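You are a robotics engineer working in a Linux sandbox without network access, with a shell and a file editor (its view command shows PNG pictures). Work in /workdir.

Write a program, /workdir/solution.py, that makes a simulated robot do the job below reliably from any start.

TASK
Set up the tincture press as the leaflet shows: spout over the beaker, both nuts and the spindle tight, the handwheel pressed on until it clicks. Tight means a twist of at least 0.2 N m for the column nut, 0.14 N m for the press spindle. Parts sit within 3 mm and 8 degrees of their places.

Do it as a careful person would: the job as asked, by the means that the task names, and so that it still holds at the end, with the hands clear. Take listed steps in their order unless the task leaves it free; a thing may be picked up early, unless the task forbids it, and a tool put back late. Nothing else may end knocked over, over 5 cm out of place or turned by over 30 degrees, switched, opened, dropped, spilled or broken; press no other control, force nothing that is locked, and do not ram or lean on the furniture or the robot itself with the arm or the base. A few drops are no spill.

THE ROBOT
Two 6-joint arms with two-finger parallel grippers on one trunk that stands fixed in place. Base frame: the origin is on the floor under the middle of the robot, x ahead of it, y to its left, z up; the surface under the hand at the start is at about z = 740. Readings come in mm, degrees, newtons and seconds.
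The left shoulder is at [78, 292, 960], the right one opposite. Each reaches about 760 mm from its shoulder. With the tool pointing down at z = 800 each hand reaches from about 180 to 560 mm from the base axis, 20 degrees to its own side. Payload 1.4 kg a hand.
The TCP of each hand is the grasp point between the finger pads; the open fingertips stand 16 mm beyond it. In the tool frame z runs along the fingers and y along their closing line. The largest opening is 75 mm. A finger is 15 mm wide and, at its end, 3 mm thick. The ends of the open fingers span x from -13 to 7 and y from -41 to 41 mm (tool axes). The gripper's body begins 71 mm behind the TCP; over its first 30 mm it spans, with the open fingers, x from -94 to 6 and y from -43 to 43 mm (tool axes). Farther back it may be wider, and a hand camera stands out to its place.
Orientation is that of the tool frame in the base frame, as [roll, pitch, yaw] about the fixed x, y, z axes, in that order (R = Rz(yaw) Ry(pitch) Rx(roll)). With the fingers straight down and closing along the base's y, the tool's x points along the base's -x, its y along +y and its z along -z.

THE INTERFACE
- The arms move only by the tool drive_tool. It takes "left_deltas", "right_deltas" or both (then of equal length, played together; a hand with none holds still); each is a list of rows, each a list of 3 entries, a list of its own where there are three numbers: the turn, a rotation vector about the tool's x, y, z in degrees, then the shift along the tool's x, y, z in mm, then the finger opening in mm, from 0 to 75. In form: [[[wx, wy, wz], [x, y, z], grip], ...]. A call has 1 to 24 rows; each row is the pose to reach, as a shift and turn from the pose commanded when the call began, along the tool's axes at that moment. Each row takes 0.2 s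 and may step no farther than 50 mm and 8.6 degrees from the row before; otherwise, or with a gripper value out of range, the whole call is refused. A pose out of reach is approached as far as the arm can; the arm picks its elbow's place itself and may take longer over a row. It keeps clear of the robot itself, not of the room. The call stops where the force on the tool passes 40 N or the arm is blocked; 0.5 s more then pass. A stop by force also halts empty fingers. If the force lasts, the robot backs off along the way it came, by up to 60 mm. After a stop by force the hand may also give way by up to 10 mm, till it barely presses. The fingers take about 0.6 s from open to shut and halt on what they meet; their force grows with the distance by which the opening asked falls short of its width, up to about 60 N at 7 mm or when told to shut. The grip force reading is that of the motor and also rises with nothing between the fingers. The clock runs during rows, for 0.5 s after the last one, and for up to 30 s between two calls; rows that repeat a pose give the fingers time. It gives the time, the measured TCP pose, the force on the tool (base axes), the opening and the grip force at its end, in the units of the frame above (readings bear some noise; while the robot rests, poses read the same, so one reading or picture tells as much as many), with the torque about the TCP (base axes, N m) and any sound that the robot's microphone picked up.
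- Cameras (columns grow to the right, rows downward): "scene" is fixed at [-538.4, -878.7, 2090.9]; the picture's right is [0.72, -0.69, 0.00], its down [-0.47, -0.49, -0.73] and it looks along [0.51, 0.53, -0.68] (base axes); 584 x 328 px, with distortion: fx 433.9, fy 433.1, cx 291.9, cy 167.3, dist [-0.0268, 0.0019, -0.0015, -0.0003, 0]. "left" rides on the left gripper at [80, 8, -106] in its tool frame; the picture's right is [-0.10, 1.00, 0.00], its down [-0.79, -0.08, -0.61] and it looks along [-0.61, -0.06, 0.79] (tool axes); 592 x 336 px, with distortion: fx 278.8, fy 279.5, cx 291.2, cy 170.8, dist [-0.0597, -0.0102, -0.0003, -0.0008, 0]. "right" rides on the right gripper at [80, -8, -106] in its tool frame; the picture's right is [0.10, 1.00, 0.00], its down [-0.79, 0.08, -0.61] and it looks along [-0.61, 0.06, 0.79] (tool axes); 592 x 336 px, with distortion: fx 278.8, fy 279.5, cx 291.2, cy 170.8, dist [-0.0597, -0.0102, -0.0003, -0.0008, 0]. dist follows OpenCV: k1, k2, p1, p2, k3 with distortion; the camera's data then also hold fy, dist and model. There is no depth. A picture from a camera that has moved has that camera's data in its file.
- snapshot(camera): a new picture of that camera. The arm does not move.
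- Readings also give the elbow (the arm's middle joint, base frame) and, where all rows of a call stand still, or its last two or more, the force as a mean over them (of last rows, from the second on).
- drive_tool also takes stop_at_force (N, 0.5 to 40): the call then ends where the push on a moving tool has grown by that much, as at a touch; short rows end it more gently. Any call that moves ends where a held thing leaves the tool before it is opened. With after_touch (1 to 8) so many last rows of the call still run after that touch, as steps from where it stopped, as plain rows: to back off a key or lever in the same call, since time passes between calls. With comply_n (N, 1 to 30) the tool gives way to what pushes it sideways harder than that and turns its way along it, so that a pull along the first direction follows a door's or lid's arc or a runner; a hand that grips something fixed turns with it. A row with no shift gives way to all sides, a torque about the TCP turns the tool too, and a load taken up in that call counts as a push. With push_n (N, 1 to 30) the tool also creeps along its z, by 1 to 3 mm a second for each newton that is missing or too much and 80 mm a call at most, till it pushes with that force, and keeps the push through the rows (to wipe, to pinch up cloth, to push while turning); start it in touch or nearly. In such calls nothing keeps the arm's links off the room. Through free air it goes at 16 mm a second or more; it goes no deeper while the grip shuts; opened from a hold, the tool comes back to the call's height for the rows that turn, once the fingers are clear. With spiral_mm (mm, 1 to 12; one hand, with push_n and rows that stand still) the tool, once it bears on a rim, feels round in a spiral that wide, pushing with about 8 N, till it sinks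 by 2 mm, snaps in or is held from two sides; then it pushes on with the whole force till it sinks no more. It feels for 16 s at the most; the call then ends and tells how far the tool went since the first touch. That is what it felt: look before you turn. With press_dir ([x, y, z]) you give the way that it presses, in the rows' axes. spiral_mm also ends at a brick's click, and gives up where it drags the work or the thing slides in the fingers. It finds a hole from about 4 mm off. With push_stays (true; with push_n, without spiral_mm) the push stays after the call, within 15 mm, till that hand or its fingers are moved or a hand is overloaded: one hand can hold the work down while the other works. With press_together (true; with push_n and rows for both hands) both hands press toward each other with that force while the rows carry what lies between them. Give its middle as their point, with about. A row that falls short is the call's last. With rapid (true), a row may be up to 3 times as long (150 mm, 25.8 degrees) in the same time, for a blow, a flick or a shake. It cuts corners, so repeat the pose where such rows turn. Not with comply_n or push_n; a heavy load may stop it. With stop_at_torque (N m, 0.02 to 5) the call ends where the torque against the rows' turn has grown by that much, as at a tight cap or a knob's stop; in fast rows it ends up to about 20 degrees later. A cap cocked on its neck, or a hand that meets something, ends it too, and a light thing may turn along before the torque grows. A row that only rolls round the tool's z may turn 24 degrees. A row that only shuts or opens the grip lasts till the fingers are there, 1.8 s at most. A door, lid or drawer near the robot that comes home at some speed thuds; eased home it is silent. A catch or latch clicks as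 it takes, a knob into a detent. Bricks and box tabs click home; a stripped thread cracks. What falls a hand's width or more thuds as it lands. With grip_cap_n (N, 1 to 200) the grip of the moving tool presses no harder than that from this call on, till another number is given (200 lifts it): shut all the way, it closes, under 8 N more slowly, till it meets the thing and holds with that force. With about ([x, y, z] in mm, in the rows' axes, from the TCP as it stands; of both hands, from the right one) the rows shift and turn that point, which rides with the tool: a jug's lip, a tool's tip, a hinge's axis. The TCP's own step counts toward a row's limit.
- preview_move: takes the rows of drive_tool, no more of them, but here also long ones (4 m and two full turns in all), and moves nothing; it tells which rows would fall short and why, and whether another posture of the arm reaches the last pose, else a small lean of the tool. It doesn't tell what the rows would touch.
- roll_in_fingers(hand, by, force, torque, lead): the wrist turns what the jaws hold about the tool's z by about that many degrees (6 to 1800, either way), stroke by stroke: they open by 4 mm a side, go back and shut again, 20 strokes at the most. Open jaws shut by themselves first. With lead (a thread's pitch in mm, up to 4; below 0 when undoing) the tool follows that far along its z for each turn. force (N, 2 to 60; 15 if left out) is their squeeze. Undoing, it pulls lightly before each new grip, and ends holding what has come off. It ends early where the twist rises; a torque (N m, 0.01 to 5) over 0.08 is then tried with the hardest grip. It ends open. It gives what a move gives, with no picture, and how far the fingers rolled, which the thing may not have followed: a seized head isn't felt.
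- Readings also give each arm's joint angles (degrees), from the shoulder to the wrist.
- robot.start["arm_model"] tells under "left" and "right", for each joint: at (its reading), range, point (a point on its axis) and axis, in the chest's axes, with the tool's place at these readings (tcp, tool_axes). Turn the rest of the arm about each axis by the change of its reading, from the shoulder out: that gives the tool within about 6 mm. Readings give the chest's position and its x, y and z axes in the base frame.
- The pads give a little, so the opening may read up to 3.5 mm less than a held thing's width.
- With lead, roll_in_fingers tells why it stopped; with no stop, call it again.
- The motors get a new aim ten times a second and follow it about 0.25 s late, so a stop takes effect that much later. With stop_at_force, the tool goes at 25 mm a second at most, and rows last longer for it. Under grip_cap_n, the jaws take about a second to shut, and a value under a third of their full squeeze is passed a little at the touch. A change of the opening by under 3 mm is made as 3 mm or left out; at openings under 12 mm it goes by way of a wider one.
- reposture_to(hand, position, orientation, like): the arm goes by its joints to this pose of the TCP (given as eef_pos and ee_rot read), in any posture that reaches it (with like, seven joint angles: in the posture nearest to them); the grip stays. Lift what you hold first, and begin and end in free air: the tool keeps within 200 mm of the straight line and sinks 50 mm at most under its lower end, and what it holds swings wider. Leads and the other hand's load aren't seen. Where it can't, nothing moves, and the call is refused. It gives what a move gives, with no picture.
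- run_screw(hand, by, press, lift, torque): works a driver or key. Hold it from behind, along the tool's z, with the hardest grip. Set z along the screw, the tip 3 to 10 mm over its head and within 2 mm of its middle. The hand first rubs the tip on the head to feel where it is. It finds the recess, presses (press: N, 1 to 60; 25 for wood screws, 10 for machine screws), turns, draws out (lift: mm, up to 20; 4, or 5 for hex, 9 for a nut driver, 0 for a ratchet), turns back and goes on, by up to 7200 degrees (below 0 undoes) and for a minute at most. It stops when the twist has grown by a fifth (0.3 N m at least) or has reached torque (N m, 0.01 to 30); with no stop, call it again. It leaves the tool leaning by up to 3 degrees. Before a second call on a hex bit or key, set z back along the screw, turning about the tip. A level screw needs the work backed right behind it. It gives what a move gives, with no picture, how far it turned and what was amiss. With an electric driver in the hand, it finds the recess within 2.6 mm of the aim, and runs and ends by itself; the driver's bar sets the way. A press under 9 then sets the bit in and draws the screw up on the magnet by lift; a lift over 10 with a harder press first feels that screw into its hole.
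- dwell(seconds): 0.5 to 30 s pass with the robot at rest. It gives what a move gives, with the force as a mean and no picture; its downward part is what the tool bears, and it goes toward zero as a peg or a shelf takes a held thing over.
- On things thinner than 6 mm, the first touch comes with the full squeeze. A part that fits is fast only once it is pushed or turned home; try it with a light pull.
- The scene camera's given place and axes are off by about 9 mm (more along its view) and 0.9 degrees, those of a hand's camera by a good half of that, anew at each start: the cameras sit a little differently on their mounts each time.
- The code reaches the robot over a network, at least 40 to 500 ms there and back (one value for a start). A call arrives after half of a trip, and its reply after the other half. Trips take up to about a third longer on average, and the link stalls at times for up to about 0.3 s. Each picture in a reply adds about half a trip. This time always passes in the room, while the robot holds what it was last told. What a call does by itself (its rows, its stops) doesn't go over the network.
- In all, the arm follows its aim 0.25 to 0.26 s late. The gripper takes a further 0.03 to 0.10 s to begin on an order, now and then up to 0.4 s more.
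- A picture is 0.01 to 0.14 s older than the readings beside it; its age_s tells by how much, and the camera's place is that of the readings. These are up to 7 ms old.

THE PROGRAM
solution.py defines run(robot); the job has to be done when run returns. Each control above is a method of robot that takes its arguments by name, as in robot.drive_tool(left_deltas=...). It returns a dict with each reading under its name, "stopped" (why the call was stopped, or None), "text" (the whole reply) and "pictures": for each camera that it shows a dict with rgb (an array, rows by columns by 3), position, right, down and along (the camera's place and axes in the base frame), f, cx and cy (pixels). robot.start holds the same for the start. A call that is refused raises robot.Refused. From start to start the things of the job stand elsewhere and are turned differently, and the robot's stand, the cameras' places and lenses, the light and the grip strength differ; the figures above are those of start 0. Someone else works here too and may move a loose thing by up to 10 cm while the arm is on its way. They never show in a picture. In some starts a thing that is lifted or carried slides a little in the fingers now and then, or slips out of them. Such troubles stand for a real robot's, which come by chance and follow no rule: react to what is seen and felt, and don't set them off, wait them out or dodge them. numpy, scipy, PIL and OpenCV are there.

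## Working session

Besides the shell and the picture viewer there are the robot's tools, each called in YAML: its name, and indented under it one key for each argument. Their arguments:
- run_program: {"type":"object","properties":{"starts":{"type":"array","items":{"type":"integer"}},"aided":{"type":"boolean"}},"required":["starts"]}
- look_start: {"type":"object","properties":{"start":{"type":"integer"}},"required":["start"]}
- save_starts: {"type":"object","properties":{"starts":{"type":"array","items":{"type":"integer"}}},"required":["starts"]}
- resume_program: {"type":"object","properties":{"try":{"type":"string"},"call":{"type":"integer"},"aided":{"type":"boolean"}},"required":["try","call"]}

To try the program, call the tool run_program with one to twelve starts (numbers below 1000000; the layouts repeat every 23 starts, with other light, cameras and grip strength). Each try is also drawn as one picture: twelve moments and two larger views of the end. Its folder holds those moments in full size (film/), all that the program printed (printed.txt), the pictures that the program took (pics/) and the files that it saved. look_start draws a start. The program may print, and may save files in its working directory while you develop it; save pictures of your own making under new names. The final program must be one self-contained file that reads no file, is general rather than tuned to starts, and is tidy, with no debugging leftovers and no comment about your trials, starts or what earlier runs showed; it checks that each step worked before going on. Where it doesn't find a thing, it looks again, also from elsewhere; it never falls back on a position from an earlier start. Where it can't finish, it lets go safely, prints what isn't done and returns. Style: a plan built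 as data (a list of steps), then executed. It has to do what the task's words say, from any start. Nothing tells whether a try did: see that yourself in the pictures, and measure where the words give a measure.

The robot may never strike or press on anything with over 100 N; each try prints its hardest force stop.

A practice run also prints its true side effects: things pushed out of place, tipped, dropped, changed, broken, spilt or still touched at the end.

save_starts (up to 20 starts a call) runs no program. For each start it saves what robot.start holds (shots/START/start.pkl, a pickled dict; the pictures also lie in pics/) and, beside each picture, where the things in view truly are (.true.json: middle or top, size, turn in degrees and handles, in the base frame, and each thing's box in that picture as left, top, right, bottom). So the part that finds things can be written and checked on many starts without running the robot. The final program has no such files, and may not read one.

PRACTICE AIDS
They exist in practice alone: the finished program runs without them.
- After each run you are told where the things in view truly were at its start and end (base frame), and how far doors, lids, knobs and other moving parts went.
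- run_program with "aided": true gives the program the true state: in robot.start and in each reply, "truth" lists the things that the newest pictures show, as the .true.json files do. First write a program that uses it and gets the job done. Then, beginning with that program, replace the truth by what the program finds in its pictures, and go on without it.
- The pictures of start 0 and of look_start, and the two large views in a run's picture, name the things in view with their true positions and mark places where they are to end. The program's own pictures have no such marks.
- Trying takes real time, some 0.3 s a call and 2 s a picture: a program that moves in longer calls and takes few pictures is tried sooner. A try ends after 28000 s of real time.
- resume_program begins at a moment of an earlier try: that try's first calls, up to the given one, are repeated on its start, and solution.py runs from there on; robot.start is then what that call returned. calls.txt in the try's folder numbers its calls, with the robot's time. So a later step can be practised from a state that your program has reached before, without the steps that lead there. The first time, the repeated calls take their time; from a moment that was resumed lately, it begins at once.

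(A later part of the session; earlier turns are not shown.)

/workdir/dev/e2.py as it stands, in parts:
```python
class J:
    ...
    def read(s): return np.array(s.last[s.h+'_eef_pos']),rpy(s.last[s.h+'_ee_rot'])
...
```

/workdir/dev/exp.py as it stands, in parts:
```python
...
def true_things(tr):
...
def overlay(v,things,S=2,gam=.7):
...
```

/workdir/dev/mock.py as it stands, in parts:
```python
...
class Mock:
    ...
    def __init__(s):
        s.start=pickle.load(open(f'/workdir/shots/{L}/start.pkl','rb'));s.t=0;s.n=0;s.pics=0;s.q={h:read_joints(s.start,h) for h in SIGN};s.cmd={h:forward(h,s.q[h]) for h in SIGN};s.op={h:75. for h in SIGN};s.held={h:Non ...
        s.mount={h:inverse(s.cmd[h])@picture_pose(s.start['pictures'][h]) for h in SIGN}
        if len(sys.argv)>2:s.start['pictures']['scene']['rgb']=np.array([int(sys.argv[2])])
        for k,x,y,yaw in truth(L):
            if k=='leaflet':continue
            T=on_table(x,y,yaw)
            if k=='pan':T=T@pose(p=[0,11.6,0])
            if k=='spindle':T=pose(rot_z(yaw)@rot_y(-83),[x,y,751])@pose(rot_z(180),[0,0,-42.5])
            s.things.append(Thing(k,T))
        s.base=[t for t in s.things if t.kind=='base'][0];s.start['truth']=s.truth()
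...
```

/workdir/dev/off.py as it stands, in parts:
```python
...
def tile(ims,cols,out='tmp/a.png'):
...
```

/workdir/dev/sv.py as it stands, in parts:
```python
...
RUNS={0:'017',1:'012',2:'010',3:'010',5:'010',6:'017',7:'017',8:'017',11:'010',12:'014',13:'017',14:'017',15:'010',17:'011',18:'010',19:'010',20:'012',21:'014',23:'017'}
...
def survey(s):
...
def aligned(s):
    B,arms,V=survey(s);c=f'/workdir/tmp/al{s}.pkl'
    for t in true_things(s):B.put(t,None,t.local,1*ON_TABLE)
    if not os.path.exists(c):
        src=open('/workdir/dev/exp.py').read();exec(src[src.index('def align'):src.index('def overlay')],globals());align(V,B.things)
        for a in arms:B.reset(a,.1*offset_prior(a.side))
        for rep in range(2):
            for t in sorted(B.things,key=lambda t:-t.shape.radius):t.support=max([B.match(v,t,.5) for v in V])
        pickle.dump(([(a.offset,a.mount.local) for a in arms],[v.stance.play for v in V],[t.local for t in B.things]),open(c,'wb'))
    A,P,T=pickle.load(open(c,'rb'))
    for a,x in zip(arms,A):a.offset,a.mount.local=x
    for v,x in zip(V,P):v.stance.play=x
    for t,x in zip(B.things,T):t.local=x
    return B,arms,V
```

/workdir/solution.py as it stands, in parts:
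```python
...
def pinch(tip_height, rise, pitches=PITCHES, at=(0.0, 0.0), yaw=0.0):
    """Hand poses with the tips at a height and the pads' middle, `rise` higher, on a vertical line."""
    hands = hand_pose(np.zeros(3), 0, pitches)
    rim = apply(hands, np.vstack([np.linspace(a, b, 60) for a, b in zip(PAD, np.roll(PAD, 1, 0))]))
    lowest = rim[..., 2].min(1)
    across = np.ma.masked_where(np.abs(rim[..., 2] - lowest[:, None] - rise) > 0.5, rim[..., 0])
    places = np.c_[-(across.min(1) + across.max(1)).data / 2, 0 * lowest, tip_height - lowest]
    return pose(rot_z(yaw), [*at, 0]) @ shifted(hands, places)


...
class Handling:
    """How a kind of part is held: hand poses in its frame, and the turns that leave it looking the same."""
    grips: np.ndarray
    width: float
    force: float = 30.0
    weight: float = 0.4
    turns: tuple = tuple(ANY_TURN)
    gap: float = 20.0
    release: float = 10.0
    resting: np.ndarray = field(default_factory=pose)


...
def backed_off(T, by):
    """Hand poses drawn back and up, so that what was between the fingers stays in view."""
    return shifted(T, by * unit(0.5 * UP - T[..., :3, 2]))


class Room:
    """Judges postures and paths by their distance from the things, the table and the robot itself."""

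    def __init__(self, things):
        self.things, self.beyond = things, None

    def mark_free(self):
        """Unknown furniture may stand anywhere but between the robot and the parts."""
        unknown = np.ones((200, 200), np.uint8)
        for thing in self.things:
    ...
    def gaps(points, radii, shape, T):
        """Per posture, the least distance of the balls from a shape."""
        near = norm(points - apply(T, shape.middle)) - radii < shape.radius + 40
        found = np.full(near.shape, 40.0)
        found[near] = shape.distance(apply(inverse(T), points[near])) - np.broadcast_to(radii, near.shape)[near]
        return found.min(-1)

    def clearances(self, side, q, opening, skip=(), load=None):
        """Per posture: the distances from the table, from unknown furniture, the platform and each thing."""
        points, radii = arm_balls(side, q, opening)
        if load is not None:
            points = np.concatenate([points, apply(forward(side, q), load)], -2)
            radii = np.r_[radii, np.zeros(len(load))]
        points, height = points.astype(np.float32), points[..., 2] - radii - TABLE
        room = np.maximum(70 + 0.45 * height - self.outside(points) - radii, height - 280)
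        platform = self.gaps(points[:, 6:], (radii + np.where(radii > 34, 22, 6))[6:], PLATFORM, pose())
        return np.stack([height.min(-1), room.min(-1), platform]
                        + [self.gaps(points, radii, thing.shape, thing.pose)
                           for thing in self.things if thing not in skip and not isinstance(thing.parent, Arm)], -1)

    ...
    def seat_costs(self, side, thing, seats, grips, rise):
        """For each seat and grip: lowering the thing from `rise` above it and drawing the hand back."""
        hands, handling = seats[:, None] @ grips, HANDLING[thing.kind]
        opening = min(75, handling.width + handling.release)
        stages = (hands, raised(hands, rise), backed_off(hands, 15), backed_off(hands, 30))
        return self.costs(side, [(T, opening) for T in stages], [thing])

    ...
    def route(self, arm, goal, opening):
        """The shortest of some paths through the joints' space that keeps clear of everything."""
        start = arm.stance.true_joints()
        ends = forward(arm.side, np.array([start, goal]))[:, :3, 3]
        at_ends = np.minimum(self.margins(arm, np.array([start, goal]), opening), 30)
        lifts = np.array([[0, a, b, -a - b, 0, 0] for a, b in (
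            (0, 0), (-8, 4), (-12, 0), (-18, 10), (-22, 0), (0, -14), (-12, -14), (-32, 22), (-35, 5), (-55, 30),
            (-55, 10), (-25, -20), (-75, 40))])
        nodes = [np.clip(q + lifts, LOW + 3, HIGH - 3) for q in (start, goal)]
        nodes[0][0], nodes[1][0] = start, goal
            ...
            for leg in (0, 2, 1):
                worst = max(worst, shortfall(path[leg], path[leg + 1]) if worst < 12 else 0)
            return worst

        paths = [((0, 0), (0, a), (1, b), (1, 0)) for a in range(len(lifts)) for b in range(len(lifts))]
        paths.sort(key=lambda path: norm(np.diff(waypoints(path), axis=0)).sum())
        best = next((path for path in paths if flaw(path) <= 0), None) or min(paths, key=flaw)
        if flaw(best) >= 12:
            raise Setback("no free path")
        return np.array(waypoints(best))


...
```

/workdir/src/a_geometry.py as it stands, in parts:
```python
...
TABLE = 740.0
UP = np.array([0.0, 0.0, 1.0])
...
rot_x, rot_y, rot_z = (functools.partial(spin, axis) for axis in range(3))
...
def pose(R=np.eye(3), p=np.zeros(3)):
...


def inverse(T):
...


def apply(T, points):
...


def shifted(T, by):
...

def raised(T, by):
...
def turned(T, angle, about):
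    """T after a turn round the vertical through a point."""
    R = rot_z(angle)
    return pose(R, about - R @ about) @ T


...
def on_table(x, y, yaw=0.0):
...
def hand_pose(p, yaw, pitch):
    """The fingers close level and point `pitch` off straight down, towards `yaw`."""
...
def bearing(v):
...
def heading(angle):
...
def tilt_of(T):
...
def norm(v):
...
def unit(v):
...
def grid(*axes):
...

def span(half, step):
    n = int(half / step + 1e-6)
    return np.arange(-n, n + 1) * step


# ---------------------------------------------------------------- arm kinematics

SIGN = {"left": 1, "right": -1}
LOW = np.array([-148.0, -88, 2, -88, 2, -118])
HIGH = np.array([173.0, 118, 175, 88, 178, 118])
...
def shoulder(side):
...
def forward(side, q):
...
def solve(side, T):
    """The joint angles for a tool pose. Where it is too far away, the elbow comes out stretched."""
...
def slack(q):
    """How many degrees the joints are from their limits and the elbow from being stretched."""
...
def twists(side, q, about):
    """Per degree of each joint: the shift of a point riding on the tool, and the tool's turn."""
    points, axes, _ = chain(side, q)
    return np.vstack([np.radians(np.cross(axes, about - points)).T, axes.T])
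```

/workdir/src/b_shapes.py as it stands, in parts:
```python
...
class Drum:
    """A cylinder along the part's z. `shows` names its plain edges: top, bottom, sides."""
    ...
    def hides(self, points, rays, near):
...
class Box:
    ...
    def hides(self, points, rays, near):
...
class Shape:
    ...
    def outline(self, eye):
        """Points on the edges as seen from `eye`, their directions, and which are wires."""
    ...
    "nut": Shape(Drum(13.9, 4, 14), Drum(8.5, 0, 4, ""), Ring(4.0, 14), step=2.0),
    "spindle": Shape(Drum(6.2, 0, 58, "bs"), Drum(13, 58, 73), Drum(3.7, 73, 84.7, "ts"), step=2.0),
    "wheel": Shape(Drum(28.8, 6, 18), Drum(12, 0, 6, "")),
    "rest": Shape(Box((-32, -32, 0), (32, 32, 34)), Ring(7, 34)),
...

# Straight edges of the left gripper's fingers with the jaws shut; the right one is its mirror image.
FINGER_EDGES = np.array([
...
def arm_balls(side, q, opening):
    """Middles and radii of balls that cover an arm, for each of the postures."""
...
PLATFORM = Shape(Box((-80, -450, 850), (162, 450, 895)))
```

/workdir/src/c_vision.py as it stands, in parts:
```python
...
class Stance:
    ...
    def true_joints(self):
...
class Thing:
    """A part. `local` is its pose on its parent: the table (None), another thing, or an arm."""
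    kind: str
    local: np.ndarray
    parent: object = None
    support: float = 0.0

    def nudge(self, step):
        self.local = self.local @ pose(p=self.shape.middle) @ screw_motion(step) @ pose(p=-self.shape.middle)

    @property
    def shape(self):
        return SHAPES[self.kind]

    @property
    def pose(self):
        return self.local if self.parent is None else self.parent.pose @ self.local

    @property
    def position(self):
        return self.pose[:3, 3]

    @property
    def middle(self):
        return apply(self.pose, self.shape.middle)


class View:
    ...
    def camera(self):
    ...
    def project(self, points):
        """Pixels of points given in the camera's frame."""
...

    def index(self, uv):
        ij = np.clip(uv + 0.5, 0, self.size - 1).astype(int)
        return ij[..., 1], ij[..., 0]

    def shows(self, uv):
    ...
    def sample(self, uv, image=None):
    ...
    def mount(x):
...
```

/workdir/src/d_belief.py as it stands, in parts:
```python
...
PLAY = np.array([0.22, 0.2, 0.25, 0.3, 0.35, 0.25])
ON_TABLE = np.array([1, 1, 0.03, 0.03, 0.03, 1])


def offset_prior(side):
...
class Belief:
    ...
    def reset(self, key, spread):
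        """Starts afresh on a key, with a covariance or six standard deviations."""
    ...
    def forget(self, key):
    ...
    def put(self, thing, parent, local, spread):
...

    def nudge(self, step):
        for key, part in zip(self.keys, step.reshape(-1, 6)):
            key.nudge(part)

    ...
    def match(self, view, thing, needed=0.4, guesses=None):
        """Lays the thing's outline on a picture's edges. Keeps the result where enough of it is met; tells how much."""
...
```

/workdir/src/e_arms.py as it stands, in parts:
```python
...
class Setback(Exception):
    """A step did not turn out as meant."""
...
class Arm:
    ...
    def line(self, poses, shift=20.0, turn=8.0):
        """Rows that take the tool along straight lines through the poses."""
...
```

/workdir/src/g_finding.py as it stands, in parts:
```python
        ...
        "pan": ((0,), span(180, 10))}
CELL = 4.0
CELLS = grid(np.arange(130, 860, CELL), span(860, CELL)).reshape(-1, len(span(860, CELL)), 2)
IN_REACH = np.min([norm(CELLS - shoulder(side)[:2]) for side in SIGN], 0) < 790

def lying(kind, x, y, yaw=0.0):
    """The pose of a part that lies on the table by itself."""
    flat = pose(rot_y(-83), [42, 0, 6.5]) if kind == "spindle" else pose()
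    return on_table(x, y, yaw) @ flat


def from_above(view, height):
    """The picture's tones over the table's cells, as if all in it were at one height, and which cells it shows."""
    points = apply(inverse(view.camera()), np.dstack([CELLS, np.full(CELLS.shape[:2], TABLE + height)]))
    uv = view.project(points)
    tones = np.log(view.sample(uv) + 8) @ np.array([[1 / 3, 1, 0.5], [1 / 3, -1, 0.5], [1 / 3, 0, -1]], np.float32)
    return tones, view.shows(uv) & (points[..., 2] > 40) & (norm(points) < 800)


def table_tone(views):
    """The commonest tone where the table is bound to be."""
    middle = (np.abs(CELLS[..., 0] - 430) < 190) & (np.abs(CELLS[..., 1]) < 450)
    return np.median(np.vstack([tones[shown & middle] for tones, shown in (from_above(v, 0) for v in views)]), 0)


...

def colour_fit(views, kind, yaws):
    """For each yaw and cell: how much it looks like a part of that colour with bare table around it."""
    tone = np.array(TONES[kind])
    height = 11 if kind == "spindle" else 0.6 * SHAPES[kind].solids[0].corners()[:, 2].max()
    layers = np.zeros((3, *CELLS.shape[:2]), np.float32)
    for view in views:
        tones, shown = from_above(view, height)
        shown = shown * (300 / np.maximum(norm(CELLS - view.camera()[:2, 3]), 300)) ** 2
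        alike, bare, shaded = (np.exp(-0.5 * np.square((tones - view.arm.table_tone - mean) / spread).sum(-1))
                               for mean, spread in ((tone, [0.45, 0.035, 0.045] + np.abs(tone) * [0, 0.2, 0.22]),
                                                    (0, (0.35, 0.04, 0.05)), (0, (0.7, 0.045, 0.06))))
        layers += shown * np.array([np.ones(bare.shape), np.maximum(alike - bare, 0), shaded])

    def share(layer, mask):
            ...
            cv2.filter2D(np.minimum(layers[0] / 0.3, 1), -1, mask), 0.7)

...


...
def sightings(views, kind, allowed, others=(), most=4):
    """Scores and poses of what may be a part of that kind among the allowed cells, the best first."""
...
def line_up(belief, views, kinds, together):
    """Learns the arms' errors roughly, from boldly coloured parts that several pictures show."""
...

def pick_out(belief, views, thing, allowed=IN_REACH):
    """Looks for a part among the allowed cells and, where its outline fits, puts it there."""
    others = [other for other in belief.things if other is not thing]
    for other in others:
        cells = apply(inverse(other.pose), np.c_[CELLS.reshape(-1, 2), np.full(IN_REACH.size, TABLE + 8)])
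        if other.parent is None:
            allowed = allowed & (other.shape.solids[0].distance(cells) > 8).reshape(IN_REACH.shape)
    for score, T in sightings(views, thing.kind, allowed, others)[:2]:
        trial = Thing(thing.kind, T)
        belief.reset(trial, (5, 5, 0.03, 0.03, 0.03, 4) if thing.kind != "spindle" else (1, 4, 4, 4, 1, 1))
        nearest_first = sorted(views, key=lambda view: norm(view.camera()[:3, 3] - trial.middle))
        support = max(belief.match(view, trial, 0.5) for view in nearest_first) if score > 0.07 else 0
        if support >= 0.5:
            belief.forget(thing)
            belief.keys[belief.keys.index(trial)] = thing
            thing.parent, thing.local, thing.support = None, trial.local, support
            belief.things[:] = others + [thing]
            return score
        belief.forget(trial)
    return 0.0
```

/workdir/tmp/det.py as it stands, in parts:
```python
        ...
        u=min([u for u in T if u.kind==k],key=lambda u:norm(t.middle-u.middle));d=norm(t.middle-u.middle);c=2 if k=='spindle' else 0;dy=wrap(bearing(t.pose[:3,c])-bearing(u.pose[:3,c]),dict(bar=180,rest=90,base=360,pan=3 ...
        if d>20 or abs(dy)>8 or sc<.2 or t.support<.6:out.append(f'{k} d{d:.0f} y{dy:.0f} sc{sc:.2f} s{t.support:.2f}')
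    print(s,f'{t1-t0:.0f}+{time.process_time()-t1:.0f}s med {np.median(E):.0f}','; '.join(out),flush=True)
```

```bash
cd /workdir && cp -r src old/src_ctx4 && python - <<'EOF'
import re
def sub(f,a,b):
    s=open(f).read();assert s.count(a)==1,(f,a,s.count(a));open(f,'w').write(s.replace(a,b))
g='src/a_geometry.py'
sub(g,"return pose(R, about - R @ about) @ T","return pose(R, about - (R @ about[..., None])[..., 0]) @ T")
sub(g,'''def span(half, step):
    n = int(half / step + 1e-6)
    return np.arange(-n, n + 1) * step
''','''def span(half, step):
    n = int(half / step + 1e-6)
    return np.arange(-n, n + 1) * step


def best_of(costs):
    return np.unravel_index(costs.argmin(), costs.shape)
''')
sub(g,'''axes.T])


''','''axes.T])
''')
b='src/b_shapes.py'
sub(b,'''Shape(Drum(6.2, 0, 58, "bs"), Drum(13, 58, 73), Drum(3.7, 73, 84.7, "ts"), step=2.0),''','''Shape(Drum(5.7, 0, 23.4, "bs"), Drum(6.3, 23.4, 60.7, "s"), Drum(12.8, 60.7, 74.3),
                     Drum(3.9, 74.3, 85.2, "ts"), step=2.0),''')
sub(b,'Shape(Drum(28.8, 6, 18), Drum(12, 0, 6, ""))','Shape(Drum(28.5, 5.8, 18), Drum(12, 0, 5.8, ""))')
sub(b,'''# Straight edges of the left''','''
def lying(kind, x, y, yaw=0.0):
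    """The pose of a part that lies on the table by itself."""
    flat = pose(rot_y(-83.3) @ rot_z(180), [42, 0, 5.7]) if kind == "spindle" else pose()
    return on_table(x, y, yaw) @ flat


# Straight edges of the left''')
v='src/c_vision.py'
sub(v,'''    @property
    def middle(self):
        return apply(self.pose, self.shape.middle)
''','''    @property
    def middle(self):
        return apply(self.pose, self.shape.middle)

    @property
    def skin(self):
        return apply(self.pose, self.shape.skin)
''')
sub(v,'''    def index(self, uv):''','''    def depths(self, things):
        """Per pixel, about how far away it shows a tall piece of one of the things."""
        depth = np.full(self.covered.shape, 9999, np.float32)
        for thing in things:
            for solid in thing.shape.solids:
                world = apply(thing.pose, np.vstack(solid.skin()))
                points = apply(inverse(self.camera()), world)
                if world[:, 2].max() > TABLE + 45 and points[:, 2].min() > 10:
                    cv2.fillConvexPoly(depth, cv2.convexHull(self.project(points).astype(np.int32)), norm(points).mean())
        return cv2.erode(depth, np.ones((9, 9), np.uint8))

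    def index(self, uv):''')
EOF
cat > src/f_planning.py <<'EOF'


# ---------------------------------------------------------------- grips

ANY_TURN = np.arange(0, 360, 7.5)
PAD = np.array([[7.0, 0, -10], [7, 0, 16], [-8, 0, 16], [-29, 0, -10]])
PITCHES = np.arange(-20.0, 61, 5)


def pinch(tip_height, rise, pitches=PITCHES, at=(0.0, 0.0), yaw=0.0):
    """Hand poses with the tips at a height and the pads' middle, `rise` higher, on a vertical line."""
    hands = hand_pose(np.zeros(3), 0, pitches)
    rim = apply(hands, np.vstack([np.linspace(a, b, 60) for a, b in zip(PAD, np.roll(PAD, 1, 0))]))
    lowest = rim[..., 2].min(1)
    across = np.ma.masked_where(np.abs(rim[..., 2] - lowest[:, None] - rise) > 0.5, rim[..., 0])
    places = np.c_[-(across.min(1) + across.max(1)).data / 2, 0 * lowest, tip_height - lowest]
    return pose(rot_z(yaw), [*at, 0]) @ shifted(hands, places)


def pokes(point, yaws, pitches, rolls):
    """Hand poses that rest the tips of the shut fingers on a point."""
    yaw, pitch, roll = grid(yaws, pitches, rolls).T
    hands = hand_pose(np.zeros(3), yaw, pitch) @ pose(rot_z(roll))
    tips = apply(hands, grid([-8.0, 7], [-3, 3], [16]))
    low = tips[..., 2] < tips[..., 2].min(1, keepdims=True) + 0.5
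    return shifted(hands, point - (tips * low[..., None]).sum(1) / low.sum(1, keepdims=True))


def backed_off(T, by):
    """Hand poses drawn back and up, so that what was between the fingers stays in view."""
    return shifted(T, by * unit(0.5 * UP - T[..., :3, 2]))


@dataclass
class Handling:
    """How a kind of part is held: hand poses in its frame, and the turns that leave it looking the same."""
    grips: np.ndarray
    width: float
    force: float = 30.0
    weight: float = 0.4
    turns: tuple = tuple(ANY_TURN)
    gap: float = 20.0
    release: float = 10.0

    @property
    def wide(self):
        return min(75, self.width + self.gap)

    @property
    def loose(self):
        return min(75, self.width + self.release)

    @property
    def spins(self):
        return pose(rot_z(np.array(self.turns, float)))


HANDLING = {
    "beaker": Handling(pinch(18, 8), 40, force=15),
    "pan": Handling(np.vstack([pinch(7, 7, PITCHES[::2], 37.3 * heading(a)[:2], a + way)
                               for a in range(-45, 226, 15) for way in (90, -90)]), 1.5, turns=(0,), gap=22, release=13),
    "plate": Handling(pinch(2.5, 4), 53, gap=18, release=5),
    "basket": Handling(pinch(45, 8), 58, force=20, gap=17),
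    "herb": Handling(pinch(34, 5), 48, force=6, weight=0.2),
    "piston": Handling(pinch(15, 6), 21.6),
    "block": Handling(pinch(6, 8), 44),
    "bar": Handling(pinch(3, 7), 30, force=60, weight=2.5, turns=(0, 180)),
    "nut": Handling(pinch(3, 6), 28, force=60, weight=0.5, release=12),
    "spindle": Handling(np.vstack([hand_pose(67.5 * UP, yaw, way * np.arange(30.0, 141, 7.5)) @ pose(p=[2, 0, -8])
                                   for yaw, way in ((0, 1), (180, -1))]), 26, force=60, weight=1.1, release=12),
    "wheel": Handling(pinch(5, 7), 57, force=60, gap=18),
}


def likenesses(kind, T):
    """The poses in which a part looks as it does in T."""
    return T @ HANDLING[kind].spins if kind in HANDLING and tilt_of(T) < 45 else T[None]


# ---------------------------------------------------------------- the table from above

CELL = 4.0
CELLS = grid(np.arange(130, 860, CELL), span(860, CELL)).reshape(-1, len(span(860, CELL)), 2)


def reach_of(side, points):
    return norm(points[..., :2] - shoulder(side)[:2])


def apart_from(points):
    """A map of the cells' distances from the convex hull of some points; inside it they are negative."""
    mask = np.zeros(CELLS.shape[:2], np.uint8)
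    corners = (points[:, :2] - CELLS[0, 0])[:, ::-1] / CELL
    cv2.fillConvexPoly(mask, cv2.convexHull((16 * corners).astype(np.int32)), 1, shift=4)
    return CELL * (cv2.distanceTransform(1 - mask, cv2.DIST_L2, 5) - cv2.distanceTransform(mask, cv2.DIST_L2, 5))


def on_map(values, points):
    cells = np.clip((points[..., :2] - CELLS[0, 0]) / CELL + 0.5, 0, np.array(values.shape) - 1).astype(int)
    return values[cells[..., 0], cells[..., 1]]


def foot_of(thing):
    """Points of the thing's own frame that outline it from above."""
    return thing.shape.skin[thing.shape.skin[:, 2] < (100 if thing.kind == "spindle" else 16)]


def trails(thing, point, step, count):
    """Per direction and step, the pose of a part that is drawn over the table by one of its points."""
    ways, places = heading(np.arange(0, 360, 10.0)), [thing.pose]
    for _ in range(count):
        at = apply(places[-1], point)
        lever = (at - apply(places[-1], thing.shape.middle)) * [1, 1, 0]
        turn = np.cross(lever, ways)[:, 2] * step / ((0.75 * thing.shape.radius) ** 2 + norm(lever) ** 2)
        places.append(shifted(turned(places[-1], np.degrees(turn), at), step * ways))
    return np.stack(places[1:], 1)


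# ---------------------------------------------------------------- free postures and paths

def awkwardness(side, *stages):
    """How near each candidate comes to the limits of the arm. A stage holds one hand pose for each."""
    postures = [solve(side, hands) for hands in stages]
    least = np.min([slack(q) for q in postures], 0)
    return np.where(least > 4, 3 * np.exp(-np.maximum(least, 0) / 6) + ((postures[0][..., 4] - 90) / 70) ** 2, np.inf)


class Room:
    """Judges postures and paths by their distance from the things, the table and the robot itself."""

    def __init__(self, things):
        self.things, self.beyond, self.off_table = things, None, None

    def mark_free(self):
        """The table surely reaches as far as the parts; unknown furniture may stand anywhere but before them."""
        self.off_table = apart_from(np.vstack([thing.skin for thing in self.things]))
        unknown = np.ones((200, 200), np.uint8)
        for thing in self.things:
            for side in SIGN if abs(thing.position[1]) < 150 else ["left" if thing.position[1] > 0 else "right"]:
                corners = np.vstack([thing.skin[:, :2], shoulder(side)[:2], [0, 0]])
                cv2.fillConvexPoly(unknown, cv2.convexHull((corners[:, ::-1] / 10 + [100, 50]).astype(np.int32)), 0)
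        self.beyond = 10 * cv2.distanceTransform(unknown, cv2.DIST_L2, 3)

    def outside(self, points):
        cells = np.clip(points[..., :2] / 10 + [50, 100], 0, 199).astype(int)
        return self.beyond[cells[..., 0], cells[..., 1]]

    def standing(self, but):
        return [thing for thing in self.things if thing.parent is None and thing is not but]

    @staticmethod
    def gaps(points, radii, shape, T):
        """Per posture, the least distance of the balls from a shape."""
        near = norm(points - apply(T, shape.middle)) - radii < shape.radius + 40
        found = np.full(near.shape, 40.0)
        found[near] = shape.distance(apply(inverse(T), points[near])) - np.broadcast_to(radii, near.shape)[near]
        return found.min(-1)

    def clearances(self, side, q, opening, skip=(), load=None):
        """Per posture: the distances from the table, from unknown furniture, the platform and each thing."""
        points, radii = arm_balls(side, q, opening)
        if load is not None:
            points = np.concatenate([points, apply(forward(side, q), load)], -2)
            radii = np.r_[radii, np.zeros(len(load))]
        points, height = points.astype(np.float32), points[..., 2] - radii - TABLE
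        room = np.maximum(70 + 0.45 * height - self.outside(points) - radii, height - 280)
        platform = self.gaps(points[:, 6:], (radii + np.where(radii > 34, 22, 6))[6:], PLATFORM, pose())
        return np.stack([height.min(-1), room.min(-1), platform]
                        + [self.gaps(points, radii, thing.shape, thing.pose)
                           for thing in self.things if thing not in skip and not isinstance(thing.parent, Arm)], -1)

    def costs(self, side, stages, opening, skip=()):
        """Adds to the candidates' awkwardness how near they come to the things."""
        costs = awkwardness(side, *stages)
        flat, open_ones = costs.reshape(-1), np.flatnonzero(np.isfinite(costs))
        for part in np.array_split(open_ones, 1 + len(open_ones) // 300) if len(open_ones) else ():
            gaps = np.min([self.clearances(side, solve(side, hands.reshape(-1, 4, 4)[part]), opening, skip)
                           for hands in stages], 0)
            flat[part] += 2 * np.exp(-np.maximum(gaps[:, 2:], 0) / 6).sum(1) + np.maximum(-gaps[:, 1], 0) / 15
            flat[part[(gaps[:, 0] < 0.5) | (gaps[:, 2:].min(1) < 0.5)]] = np.inf
        return flat.reshape(costs.shape)

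    def table_costs(self, side, thing, places, grips):
        """For each place and grip: taking the thing up or setting it down."""
        hands = places[..., None, :, :] @ grips
        return self.costs(side, (hands, raised(hands, 20), backed_off(hands, 35), backed_off(hands, 70)),
                          HANDLING[thing.kind].wide, [thing])

    def seat_costs(self, side, thing, seats, grips, rise):
        """For each seat and grip: lowering the thing from `rise` above it and drawing the hand back."""
        hands = seats[:, None] @ grips
        return self.costs(side, (hands, raised(hands, rise), backed_off(hands, 15), backed_off(hands, 30)),
                          HANDLING[thing.kind].loose, [thing])

    def sweeps(self, side, thing, T, grips, rise):
        """For each grip: the cost of the best stroke round the upright thing at T, its first yaw and its last."""
        handling = HANDLING[thing.kind]
        hands = (T @ handling.spins)[:, None] @ grips
        turning = self.costs(side, [hands], handling.loose, [thing])
        coming = self.costs(side, [raised(hands, rise), backed_off(hands, 15), backed_off(hands, 32)],
                            handling.loose, [thing])
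        free = turning < np.minimum(turning.min(0) + 2, 9)
        steps = np.cumprod([np.roll(free, k, 0) for k in range(29)], 0).sum(0) - 1
        costs = np.where(steps > 3, (turning + coming) / 2 + 25 / np.maximum(steps, 1), np.inf)
        first, each = costs.argmin(0), np.arange(len(grips))
        return costs[first, each], ANY_TURN[first], ANY_TURN[first] - 7.5 * steps[first, each]

    def free_spots(self, thing, sides, keep_off=None):
        """Places on the table with room around them, those that these arms reach best first."""
        taken = [apart_from(other.skin) for other in self.standing(thing)]
        gap = np.min(taken + ([] if keep_off is None else [keep_off]), 0)
        gap = gap - (0.5 * thing.shape.height if thing.kind == "spindle" else norm(foot_of(thing)[:, :2]).max())
        far = sum(np.abs(reach_of(side, CELLS) - 330).clip(70, None) for side in sides) / len(sides)
        half = norm(thing.shape.high - thing.shape.low) / 4
        costs = np.where((gap > 8) & (self.off_table < -half), far - 3 * np.minimum(gap, 50), np.inf)
        spots = []
        while len(spots) < 4 and np.isfinite(costs.min()):
            spots.append(CELLS[best_of(costs)])
            costs[norm(CELLS - spots[-1]) < 60] = np.inf
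        return np.reshape(spots, (-1, 2))

    def margins(self, arm, q, opening):
        load = None if arm.held is None else apply(arm.held.local, arm.held.shape.skin)
        gaps = self.clearances(arm.side, q, opening, load=load)
        gaps[:, 1] += 40
        own, radii = arm_balls(arm.side, q, opening)
        other, other_radii = arm_balls(arm.other.side, arm.other.stance.true_joints(), arm.other.opening)
        big, other_big = radii > 5, other_radii > 5
        apart = norm(own[:, big, None] - other[other_big]) - radii[big, None] - other_radii[other_big]
        return np.minimum(gaps.min(1), apart.min((1, 2)) - 50)

    def vantage(self, arm, points, elevations, crosswise):
        """A posture from which the arm's camera sees the points; if asked, from another side than the other one's."""
        target, other = points.mean(0), arm.other
        azimuth, elevation, distance, aside, below = grid(np.arange(0, 360, 15.0), elevations, [260, 320, 390, 480],
                                                          [-24, 0, 24], [12, 20]).T
        eyes = target + distance[:, None] * (rot_z(azimuth) @ rot_y(-elevation))[..., 0]
        hands = hand_pose(np.zeros(3), azimuth + 180 + aside, 52 - elevation + below)
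        q = solve(arm.side, shifted(hands, eyes - apply(hands, arm.mount.local[:3, 3])))
        across = np.abs(heading(azimuth - bearing(apply(other.pose, other.mount.local[:3, 3]) - target))[:, 1])
        costs = (distance / 250 / (0.3 + (across if crosswise else 1)) + np.abs(elevation - elevations[1]) / 80
                 + np.exp(-slack(q) / 6) + norm(q - arm.joints) / 600)
        order = [k for k in np.argsort(costs) if slack(q[k]) > 5][:400]
        balls, radii = arm_balls(other.side, other.stance.true_joints(), other.opening)
        best = (np.inf, None)
        for k in order:
            if costs[k] < best[0] and self.margins(arm, q[k][None], 0)[0] > 25:
                rays = unit(eyes[k] - points)[:, None]
                to_balls = balls - points[:, None]
                along = np.clip((to_balls * rays).sum(-1), 0, distance[k])
                hidden = (norm(to_balls - along[..., None] * rays) < 0.8 * radii + 3).any(1)
                for thing in self.things:
                    to_local = inverse(thing.pose)
                    hidden |= thing.shape.hides(apply(to_local, eyes[k]), apply(to_local, points + 16 * rays[:, 0]))
                best = min(best, (costs[k] + 3 * hidden.mean(), k))
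        return None if best[1] is None else q[best[1]]

    def route(self, arm, goal, opening):
        """The shortest of some paths through the joints' space that keeps clear of everything."""
        start = arm.stance.true_joints()
        ends = forward(arm.side, np.array([start, goal]))[:, :3, 3]
        at_ends = np.minimum(self.margins(arm, np.array([start, goal]), opening), 30)
        lifts = np.array([[0, a, b, -a - b, 0, 0] for a, b in (
            (0, 0), (-8, 4), (-12, 0), (-18, 10), (-22, 0), (0, -14), (-12, -14), (-32, 22), (-35, 5), (-55, 30),
            (-55, 10), (-25, -20), (-75, 40))])
        nodes = [np.clip(q + lifts, LOW + 3, HIGH - 3) for q in (start, goal)]
        nodes[0][0], nodes[1][0] = start, goal

        @functools.lru_cache(maxsize=None)
        def shortfall(a, b):
            qa, qb = nodes[a[0]][a[1]], nodes[b[0]][b[1]]
            q = np.linspace(qa, qb, 2 + int(np.abs(qb - qa).max() / 2.5))
            wanted = np.minimum((at_ends + 0.2 * norm(forward(arm.side, q)[:, None, :3, 3] - ends)).min(1), 33) - 4
            return (wanted - self.margins(arm, q, opening)).max()

        def waypoints(path):
            return [nodes[end][k] for end, k in path]

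        def flaw(path):
            worst = 0.0
            for leg in (0, 2, 1):
                worst = max(worst, shortfall(path[leg], path[leg + 1]) if worst < 12 else 0)
            return worst

        paths = [((0, 0), (0, a), (1, b), (1, 0)) for a in range(len(lifts)) for b in range(len(lifts))]
        paths.sort(key=lambda path: norm(np.diff(waypoints(path), axis=0)).sum())
        best = next((path for path in paths if flaw(path) <= 0), None) or min(paths, key=flaw)
        if flaw(best) >= 12:
            raise Setback("no free path")
        return np.array(waypoints(best))
EOF
python - <<'EOF'
def sub(f,a,b):
    s=open(f).read();assert s.count(a)==1,(f,a,s.count(a));open(f,'w').write(s.replace(a,b))
g='/workdir/src/g_finding.py'
s=open(g).read()
i=s.index('CELL = 4.0');j=s.index('def table_tone')
s=s[:i]+'''IN_REACH = np.min([reach_of(side, CELLS) for side in SIGN], 0) < 790


def from_above(view, height, others=()):
    """The picture's tones over the table's cells, as if all in it were at one height, and which cells it shows."""
    points = apply(inverse(view.camera()), np.dstack([CELLS, np.full(CELLS.shape[:2], TABLE + height)]))
    uv = view.project(points)
    tones = np.log(view.sample(uv) + 8) @ np.array([[1 / 3, 1, 0.5], [1 / 3, -1, 0.5], [1 / 3, 0, -1]], np.float32)
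    depth = np.minimum(view.depths(others)[view.index(uv)], 800)
    return tones, view.shows(uv) & (points[..., 2] > 40) & (norm(points) < depth)


'''+s[j:]
i=s.index('def pick_out')
s=s[:i]+'''def pick_out(belief, views, thing, allowed=IN_REACH):
    """Looks for a part among the allowed cells and, where its outline fits, puts it there. Tells how sure that is."""
    others = [other for other in belief.things if other is not thing]
    for other in others:
        if other.parent is None:
            allowed = allowed & (apart_from(other.skin) > 6)
    for score, T in sightings(views, thing.kind, allowed, others)[:2]:
        alike = likenesses(thing.kind, T)
        trial = Thing(thing.kind, alike[(alike[:, :3, 0] @ thing.pose[:3, 0]).argmax()])
        belief.reset(trial, doubt_on_table(thing.kind, 5))
        nearest_first = sorted(views, key=lambda view: norm(view.camera()[:3, 3] - trial.middle))
        support = max(belief.match(view, trial, 0.5) for view in nearest_first) if score > 0.07 else 0
        if support >= 0.5:
            belief.forget(thing)
            belief.keys[belief.keys.index(trial)] = thing
            thing.parent, thing.local, thing.support = None, trial.local, support
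            belief.things[:] = others + [thing]
            return score
        belief.forget(trial)
    return 0.0
'''
open(g,'w').write(s)
sub(g,"def colour_fit(views, kind, yaws):","def colour_fit(views, kind, yaws, others):")
sub(g,"from_above(view, height)\n","from_above(view, height, others)\n")
sub(g,"colour_fit(views, kind, yaws)\n","colour_fit(views, kind, yaws, others)\n")
sub('/workdir/src/d_belief.py','''ON_TABLE = np.array([1, 1, 0.03, 0.03, 0.03, 1])

''','''

def doubt_on_table(kind, size):
    """The spread of a part's pose, in mm and degrees along its own axes, where it lies on the table."""
    return size * np.array([0.1, 1, 1, 1, 0.1, 0.1] if kind == "spindle" else [1, 1, 0.01, 0.01, 0.01, 0.8])

''')
EOF
sed -i 's/1\*ON_TABLE/doubt_on_table(t.kind,1)/' dev/sv.py
sed -i 's/T=pose(rot_z(yaw)@rot_y(-83),\[x,y,751\])@pose(rot_z(180),\[0,0,-42.5\])/T=lying(k,x,y,yaw)/' dev/off.py dev/exp.py dev/mock.py
mv src/h_worker.py old/h_worker_old.py; export OPENBLAS_NUM_THREADS=1; (timeout 550 python tmp/det.py 0 > tmp/d0.txt 2>&1 &  timeout 550 python tmp/det.py 1 > tmp/d1.txt 2>&1; wait); cat tmp/d0.txt tmp/d1.txt
```

```text
0 6+9s med 8 herb d7 y-0 sc0.38 s0.60; pan d5 y16 sc0.59 s0.52; basket d7 y-0 sc0.28 s0.59; spindle d9 y2 sc0.17 s0.67
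2 6+11s med 4 
5 7+10s med 4 base d1 y-0 sc0.20 s0.89
7 6+10s med 8 pan d13 y-5 sc0.29 s0.52; spindle d18 y167 sc0.17 s0.62
11 6+8s med 3 pan d3 y-13 sc0.59 s0.70; spindle d3 y-9 sc0.16 s0.62
13 6+8s med 5 pan d7 y-2 sc0.30 s0.59
15 6+8s med 5 
18 7+8s med 7 
20 6+10s med 4 pan d9 y-13 sc0.65 s0.72; spindle d11 y178 sc0.13 s0.70
23 6+9s med 8 herb d9 y-0 sc0.34 s0.57; base d7 y-1 sc0.17 s0.76; pan d7 y37 sc0.54 s0.78; spindle d4 y1 sc0.17 s0.77
1 7+10s med 5 nut d3 y-0 sc0.17 s0.99; spindle d6 y-1 sc0.19 s0.66; beaker d5 y0 sc0.19 s0.62
3 7+8s med 7 spindle d4 y-0 sc0.19 s0.71; beaker d9 y0 sc0.08 s0.53
6 7+8s med 6 pan d2 y-5 sc0.19 s0.58; spindle d8 y-1 sc0.18 s0.71
8 7+8s med 8 
12 6+7s med 4 spindle d463 y-152 sc0.12 s1.00
14 6+9s med 4 NO rest; pan d4 y-11 sc0.81 s0.68; spindle d3 y-1 sc0.24 s0.59
17 7+11s med 12 base d12 y-1 sc0.18 s0.95; pan d16 y-26 sc0.57 s0.58; spindle d3 y-2 sc0.11 s0.59
19 7+8s med 4 beaker d0 y0 sc0.34 s0.52
21 6+7s med 5 beaker d5 y0 sc0.15 s0.65
```

```bash
cd /workdir && cat > tmp/det3.py <<'EOF'
import sys;sys.path.insert(0,'dev')
from sv import *
ims=[]
for s,kind in ((12,'spindle'),(14,'rest')):
    B,arms,V=survey(s);T=true_things(s)
    for a in arms:a.table_tone=table_tone([v for v in V if v.arm is a])
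    line_up(B,V,LANDMARKS,110);line_up(B,V,LANDMARKS+('nut',),35)
    for k in [k for k in TONES for _ in range(1+(k=='nut'))]:
        if k==kind:
            print([(round(a,2),b[:2,3]) for a,b in sightings(V,k,IN_REACH,B.things)],[u.middle for u in T if u.kind==k])
            t=Thing(k,pose());sc=pick_out(B,V,t);u=[u for u in T if u.kind==k][0]
            for x in ([t,u] if sc else [u]):
                vs=sorted(V,key=lambda v:-len(v.outline(x,B.things)[0]));print([len(v.outline(x,B.things)[0]) for v in V])
                ims+=[overlay(v,[x],1,B.things) for v in vs[:2]]
            break
        pick_out(B,V,Thing(k,pose()))
tile(ims,2)
EOF
export OPENBLAS_NUM_THREADS=1; python tmp/det3.py
```

```text
[(np.float64(0.09), array([ 411.36, -119.31])), (np.float64(0.07), array([750.51, 234.87])), (np.float64(0.02), array([ 623.42, -208.71])), (np.float64(0.01), array([ 399.68, -398.26]))] [array([ 378.3 , -121.05,  750.67])]
[156, 29, 149, 0, 0, 0, 52, 0]
[159, 159, 148, 0, 0, 0, 114, 126]
[(np.float64(0.09), array([ 488.34, -304.  ]))] [array([ 488., -300.,  757.])]
[0, 162, 0, 88, 0, 0, 0, 177]
```

View /workdir/tmp/a.png

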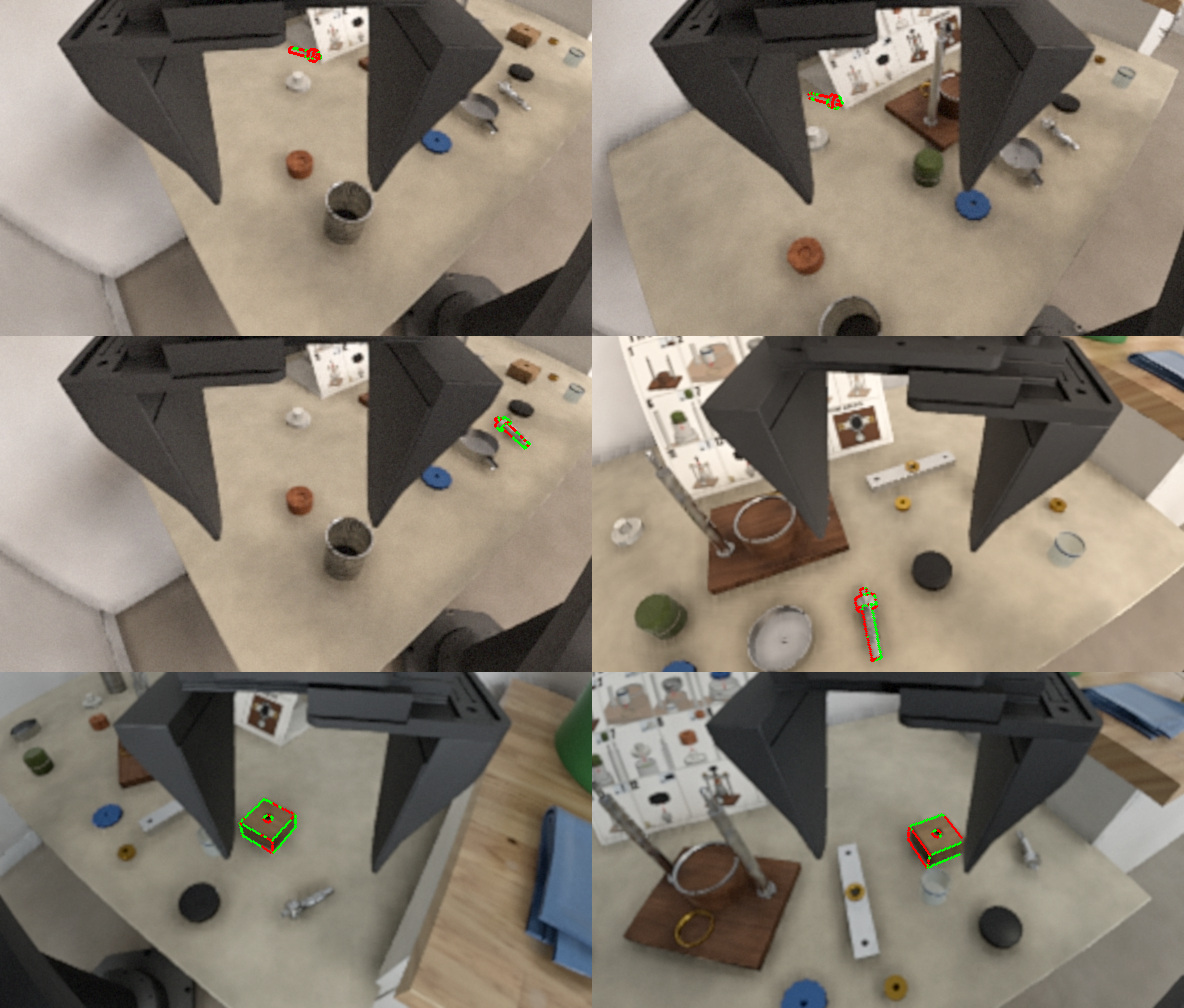

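```bash
cd /workdir && python - <<'EOF'
def sub(f,a,b):
    s=open(f).read();assert s.count(a)==1,(f,a,s.count(a));open(f,'w').write(s.replace(a,b))
g='/workdir/src/g_finding.py'
s=open(g).read()
i=s.index('def pick_out')
s=s[:i]+'''def pick_out(belief, views, thing, allowed=IN_REACH):
    """Looks for a part among the allowed cells and, where its outline fits, puts it there. Tells how sure that is."""
    others, facing = [other for other in belief.things if other is not thing], thing.pose[:3, 0]
    for other in others:
        if other.parent is None:
            allowed = allowed & (apart_from(other.skin) > 6)
    before = best = belief.saved(thing)
    surest = 0.0
    for score, T in sightings(views, thing.kind, allowed, others)[:3]:
        if score > max(0.04, 1.5 * surest):
            alike = likenesses(thing.kind, T)
            belief.put(thing, None, alike[(alike[:, :3, 0] @ facing).argmax()], doubt_on_table(thing.kind, 6))
            weights = np.array([len(view.outline(thing, others)[0]) / norm(view.camera()[:3, 3] - thing.middle) ** 3
                                for view in views])
            order = np.argsort(-weights)[:4]
            supports = [belief.match(views[k], thing, 0.45) for k in order]
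            thing.support = supports @ weights[order] / (weights[order].sum() + 1e-12)
            if thing.support > 0.45 and score * thing.support ** 2 > surest:
                surest, best = score * thing.support ** 2, belief.saved(thing)
            belief.restore(before)
    belief.restore(best)
    return surest
'''
open(g,'w').write(s)
sub('/workdir/src/d_belief.py','''    def nudge(self, step):
        for key''','''    def saved(self, *more):
        return self.P.copy(), self.keys[:], self.things[:], [(key, dict(vars(key))) for key in (*self.keys, *more)]

    def restore(self, saved):
        P, self.keys[:], self.things[:], states = saved
        self.P = P.copy()
        for key, state in states:
            vars(key).update(state)

    def nudge(self, step):
        for key''')
EOF
sed -i 's/sc<.2 or t.support<.6/sc<.07 or t.support<.55/' tmp/det.py
export OPENBLAS_NUM_THREADS=1; (timeout 550 python tmp/det.py 0 > tmp/d0.txt 2>&1 &  timeout 550 python tmp/det.py 1 > tmp/d1.txt 2>&1; wait); cat tmp/d0.txt tmp/d1.txt
```

```text
0 6+10s med 8 pan d4 y16 sc0.16 s0.51; bar d14 y3 sc0.10 s0.49; spindle d10 y3 sc0.05 s0.63
2 7+12s med 3 spindle d2 y-2 sc0.08 s0.53; NO beaker
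5 6+9s med 5 
7 6+9s med 9 pan d17 y-6 sc0.05 s0.45; spindle d68 y168 sc0.06 s0.58; beaker d7 y0 sc0.07 s0.46
11 6+8s med 3 pan d4 y-11 sc0.17 s0.54; spindle d4 y6 sc0.03 s0.46
13 6+8s med 5 pan d4 y-3 sc0.09 s0.53
15 6+8s med 5 NO beaker
18 6+8s med 8 herb d9 y0 sc0.13 s0.54
20 6+10s med 4 pan d9 y-13 sc0.15 s0.48; spindle d5 y-170 sc0.04 s0.56; beaker d1 y0 sc0.06 s0.46
23 6+10s med 9 pan d5 y36 sc0.15 s0.51; bar d10 y2 sc0.12 s0.53
1 6+11s med 5 spindle d6 y-1 sc0.04 s0.49; NO beaker
3 7+9s med 8 herb d9 y0 sc0.08 s0.48; pan d23 y157 sc0.12 s0.56; spindle d3 y-3 sc0.07 s0.57; beaker d9 y-0 sc0.02 s0.49
6 6+8s med 6 pan d4 y0 sc0.05 s0.52; spindle d8 y-1 sc0.05 s0.52
8 6+7s med 7 herb d9 y0 sc0.10 s0.55; spindle d6 y3 sc0.06 s0.50
12 6+7s med 4 pan d7 y5 sc0.09 s0.47; NO spindle; beaker d3 y0 sc0.07 s0.50
14 6+9s med 4 pan d5 y-16 sc0.34 s0.65; NO beaker
17 6+11s med 12 pan d18 y-34 sc0.18 s0.57; spindle d471 y86 sc0.03 s0.55; beaker d13 y-0 sc0.07 s0.53
19 6+7s med 6 beaker d2 y-0 sc0.07 s0.46
21 6+8s med 5 beaker d6 y-0 sc0.05 s0.58
```

```bash
cd /workdir && cat > tmp/det4.py <<'EOF'
import sys;sys.path.insert(0,'dev')
from sv import *
cv2.setNumThreads(1)
def weigh(B,V,t,others):
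    w=np.array([len(v.outline(t,others)[0])/norm(v.camera()[:3,3]-t.middle)**3 for v in V]);o=np.argsort(-w)[:4];s=[B.match(V[k],t,.4) for k in o];return s@w[o]/(w[o].sum()+1e-12)
for s in list(RUNS)[int(sys.argv[1])::2]:
    B,arms,V=survey(s);T=true_things(s);out=[]
    for a in arms:a.table_tone=table_tone([v for v in V if v.arm is a])
    line_up(B,V,LANDMARKS,110);line_up(B,V,LANDMARKS+('nut',),35)
    for k in 'block plate herb wheel piston base rest nut nut basket bar'.split():
        if not pick_out(B,V,Thing(k,pose())):out.append('NO '+k)
    for k in 'pan spindle beaker'.split():
        u=[u for u in T if u.kind==k][0];al=IN_REACH
        for o in B.things:al=al&(apart_from(o.skin)>6)
        row=[];keep=None
        for sc,P in sightings(V,k,al,B.things)[:3]:
            t=Thing(k,P);sv=B.saved();B.put(t,None,P,doubt_on_table(k,6));sup=weigh(B,V,t,B.things);ok=norm(t.middle-u.middle)<30
            if sc>.02:row.append(f"{'*' if ok else ''}{sc:.2f}/{sup:.2f}")
            if ok:keep=B.saved()
            B.restore(sv)
        if keep:B.restore(keep)
        out.append(k+' '+' '.join(row))
    print(s,' | '.join(out),flush=True)
EOF
export OPENBLAS_NUM_THREADS=1; (timeout 550 python tmp/det4.py 0 > tmp/d0.txt 2>&1 &  timeout 550 python tmp/det4.py 1 > tmp/d1.txt 2>&1; wait); cat tmp/d0.txt tmp/d1.txt
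```

```text
0 pan *0.60/0.51 0.08/0.06 0.02/0.11 | spindle *0.16/0.63 0.07/0.26 0.04/0.31 | beaker *0.36/0.58 0.04/0.31
2 pan *0.70/0.71 0.03/0.13 0.03/0.18 | spindle *0.28/0.54 0.05/0.29 | beaker *0.25/0.28 0.04/0.45
5 pan *0.57/0.67 0.04/0.21 0.03/0.26 | spindle *0.24/0.63 0.10/0.29 0.03/0.40 | beaker *0.36/0.59 0.03/0.32
7 pan *0.39/0.40 | spindle 0.18/0.57 0.05/0.32 0.03/0.33 | beaker *0.32/0.46 0.04/0.36
11 pan *0.61/0.54 0.06/0.21 | spindle *0.16/0.38 0.07/0.39 | beaker *0.30/0.64 0.06/0.41 0.04/0.34
13 pan *0.32/0.52 0.04/0.14 0.02/0.14 | spindle *0.22/0.68 0.04/0.46 | beaker *0.38/0.60 *0.17/0.63 0.02/0.16
15 pan *0.82/0.67 | spindle *0.23/0.64 0.03/0.36 | beaker *0.24/0.45 0.05/0.34
18 pan *0.64/0.66 0.03/0.32 0.02/0.24 | spindle *0.34/0.62 0.03/0.39 0.03/0.33 | beaker *0.23/0.69 *0.12/0.67 0.02/0.28
20 pan *0.64/0.49 0.06/0.17 0.04/0.27 | spindle *0.12/0.53 0.03/0.33 0.02/0.17 | beaker *0.31/0.46 0.05/0.41 0.05/0.30
23 pan *0.56/0.69 0.02/0.23 | spindle *0.16/0.74 0.03/0.35 0.02/0.17 | beaker *0.33/0.65 0.02/0.35
1 pan *0.57/0.65 0.03/0.18 0.02/0.19 | spindle *0.18/0.48 0.04/0.23 | beaker *0.19/0.35 0.09/0.38 0.03/0.31
3 pan *0.38/0.60 0.06/0.17 | spindle *0.20/0.58 0.03/0.17 0.03/0.36 | beaker *0.07/0.50 0.04/0.51 0.03/0.38
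6 pan *0.24/0.57 0.03/0.17 0.02/0.07 | spindle *0.17/0.43 0.10/0.30 0.08/0.68 | beaker *0.32/0.60 0.06/0.36
8 pan *0.83/0.74 0.05/0.12 0.03/0.19 | spindle *0.23/0.37 0.07/0.32 0.02/0.13 | beaker *0.35/0.59 0.05/0.27 0.04/0.39
12 pan *0.40/0.51 0.05/0.24 0.03/0.22 | spindle 0.11/0.36 *0.10/0.53 | beaker *0.29/0.51 0.03/0.32 0.02/0.31
14 pan *0.80/0.66 0.03/0.16 0.03/0.08 | spindle *0.28/0.58 0.05/0.40 0.03/0.36 | beaker *0.32/0.42
17 pan *0.60/0.56 0.04/0.18 | spindle *0.11/0.42 0.10/0.55 0.04/0.20 | beaker *0.26/0.48 0.06/0.34 0.03/0.43
19 pan *0.68/0.63 | spindle *0.24/0.65 0.04/0.26 0.02/0.17 | beaker *0.34/0.50
21 pan *0.60/0.67 0.02/0.12 | spindle *0.35/0.57 0.02/0.22 0.02/0.28 | beaker *0.15/0.57 *0.13/0.59 0.02/0.31
```

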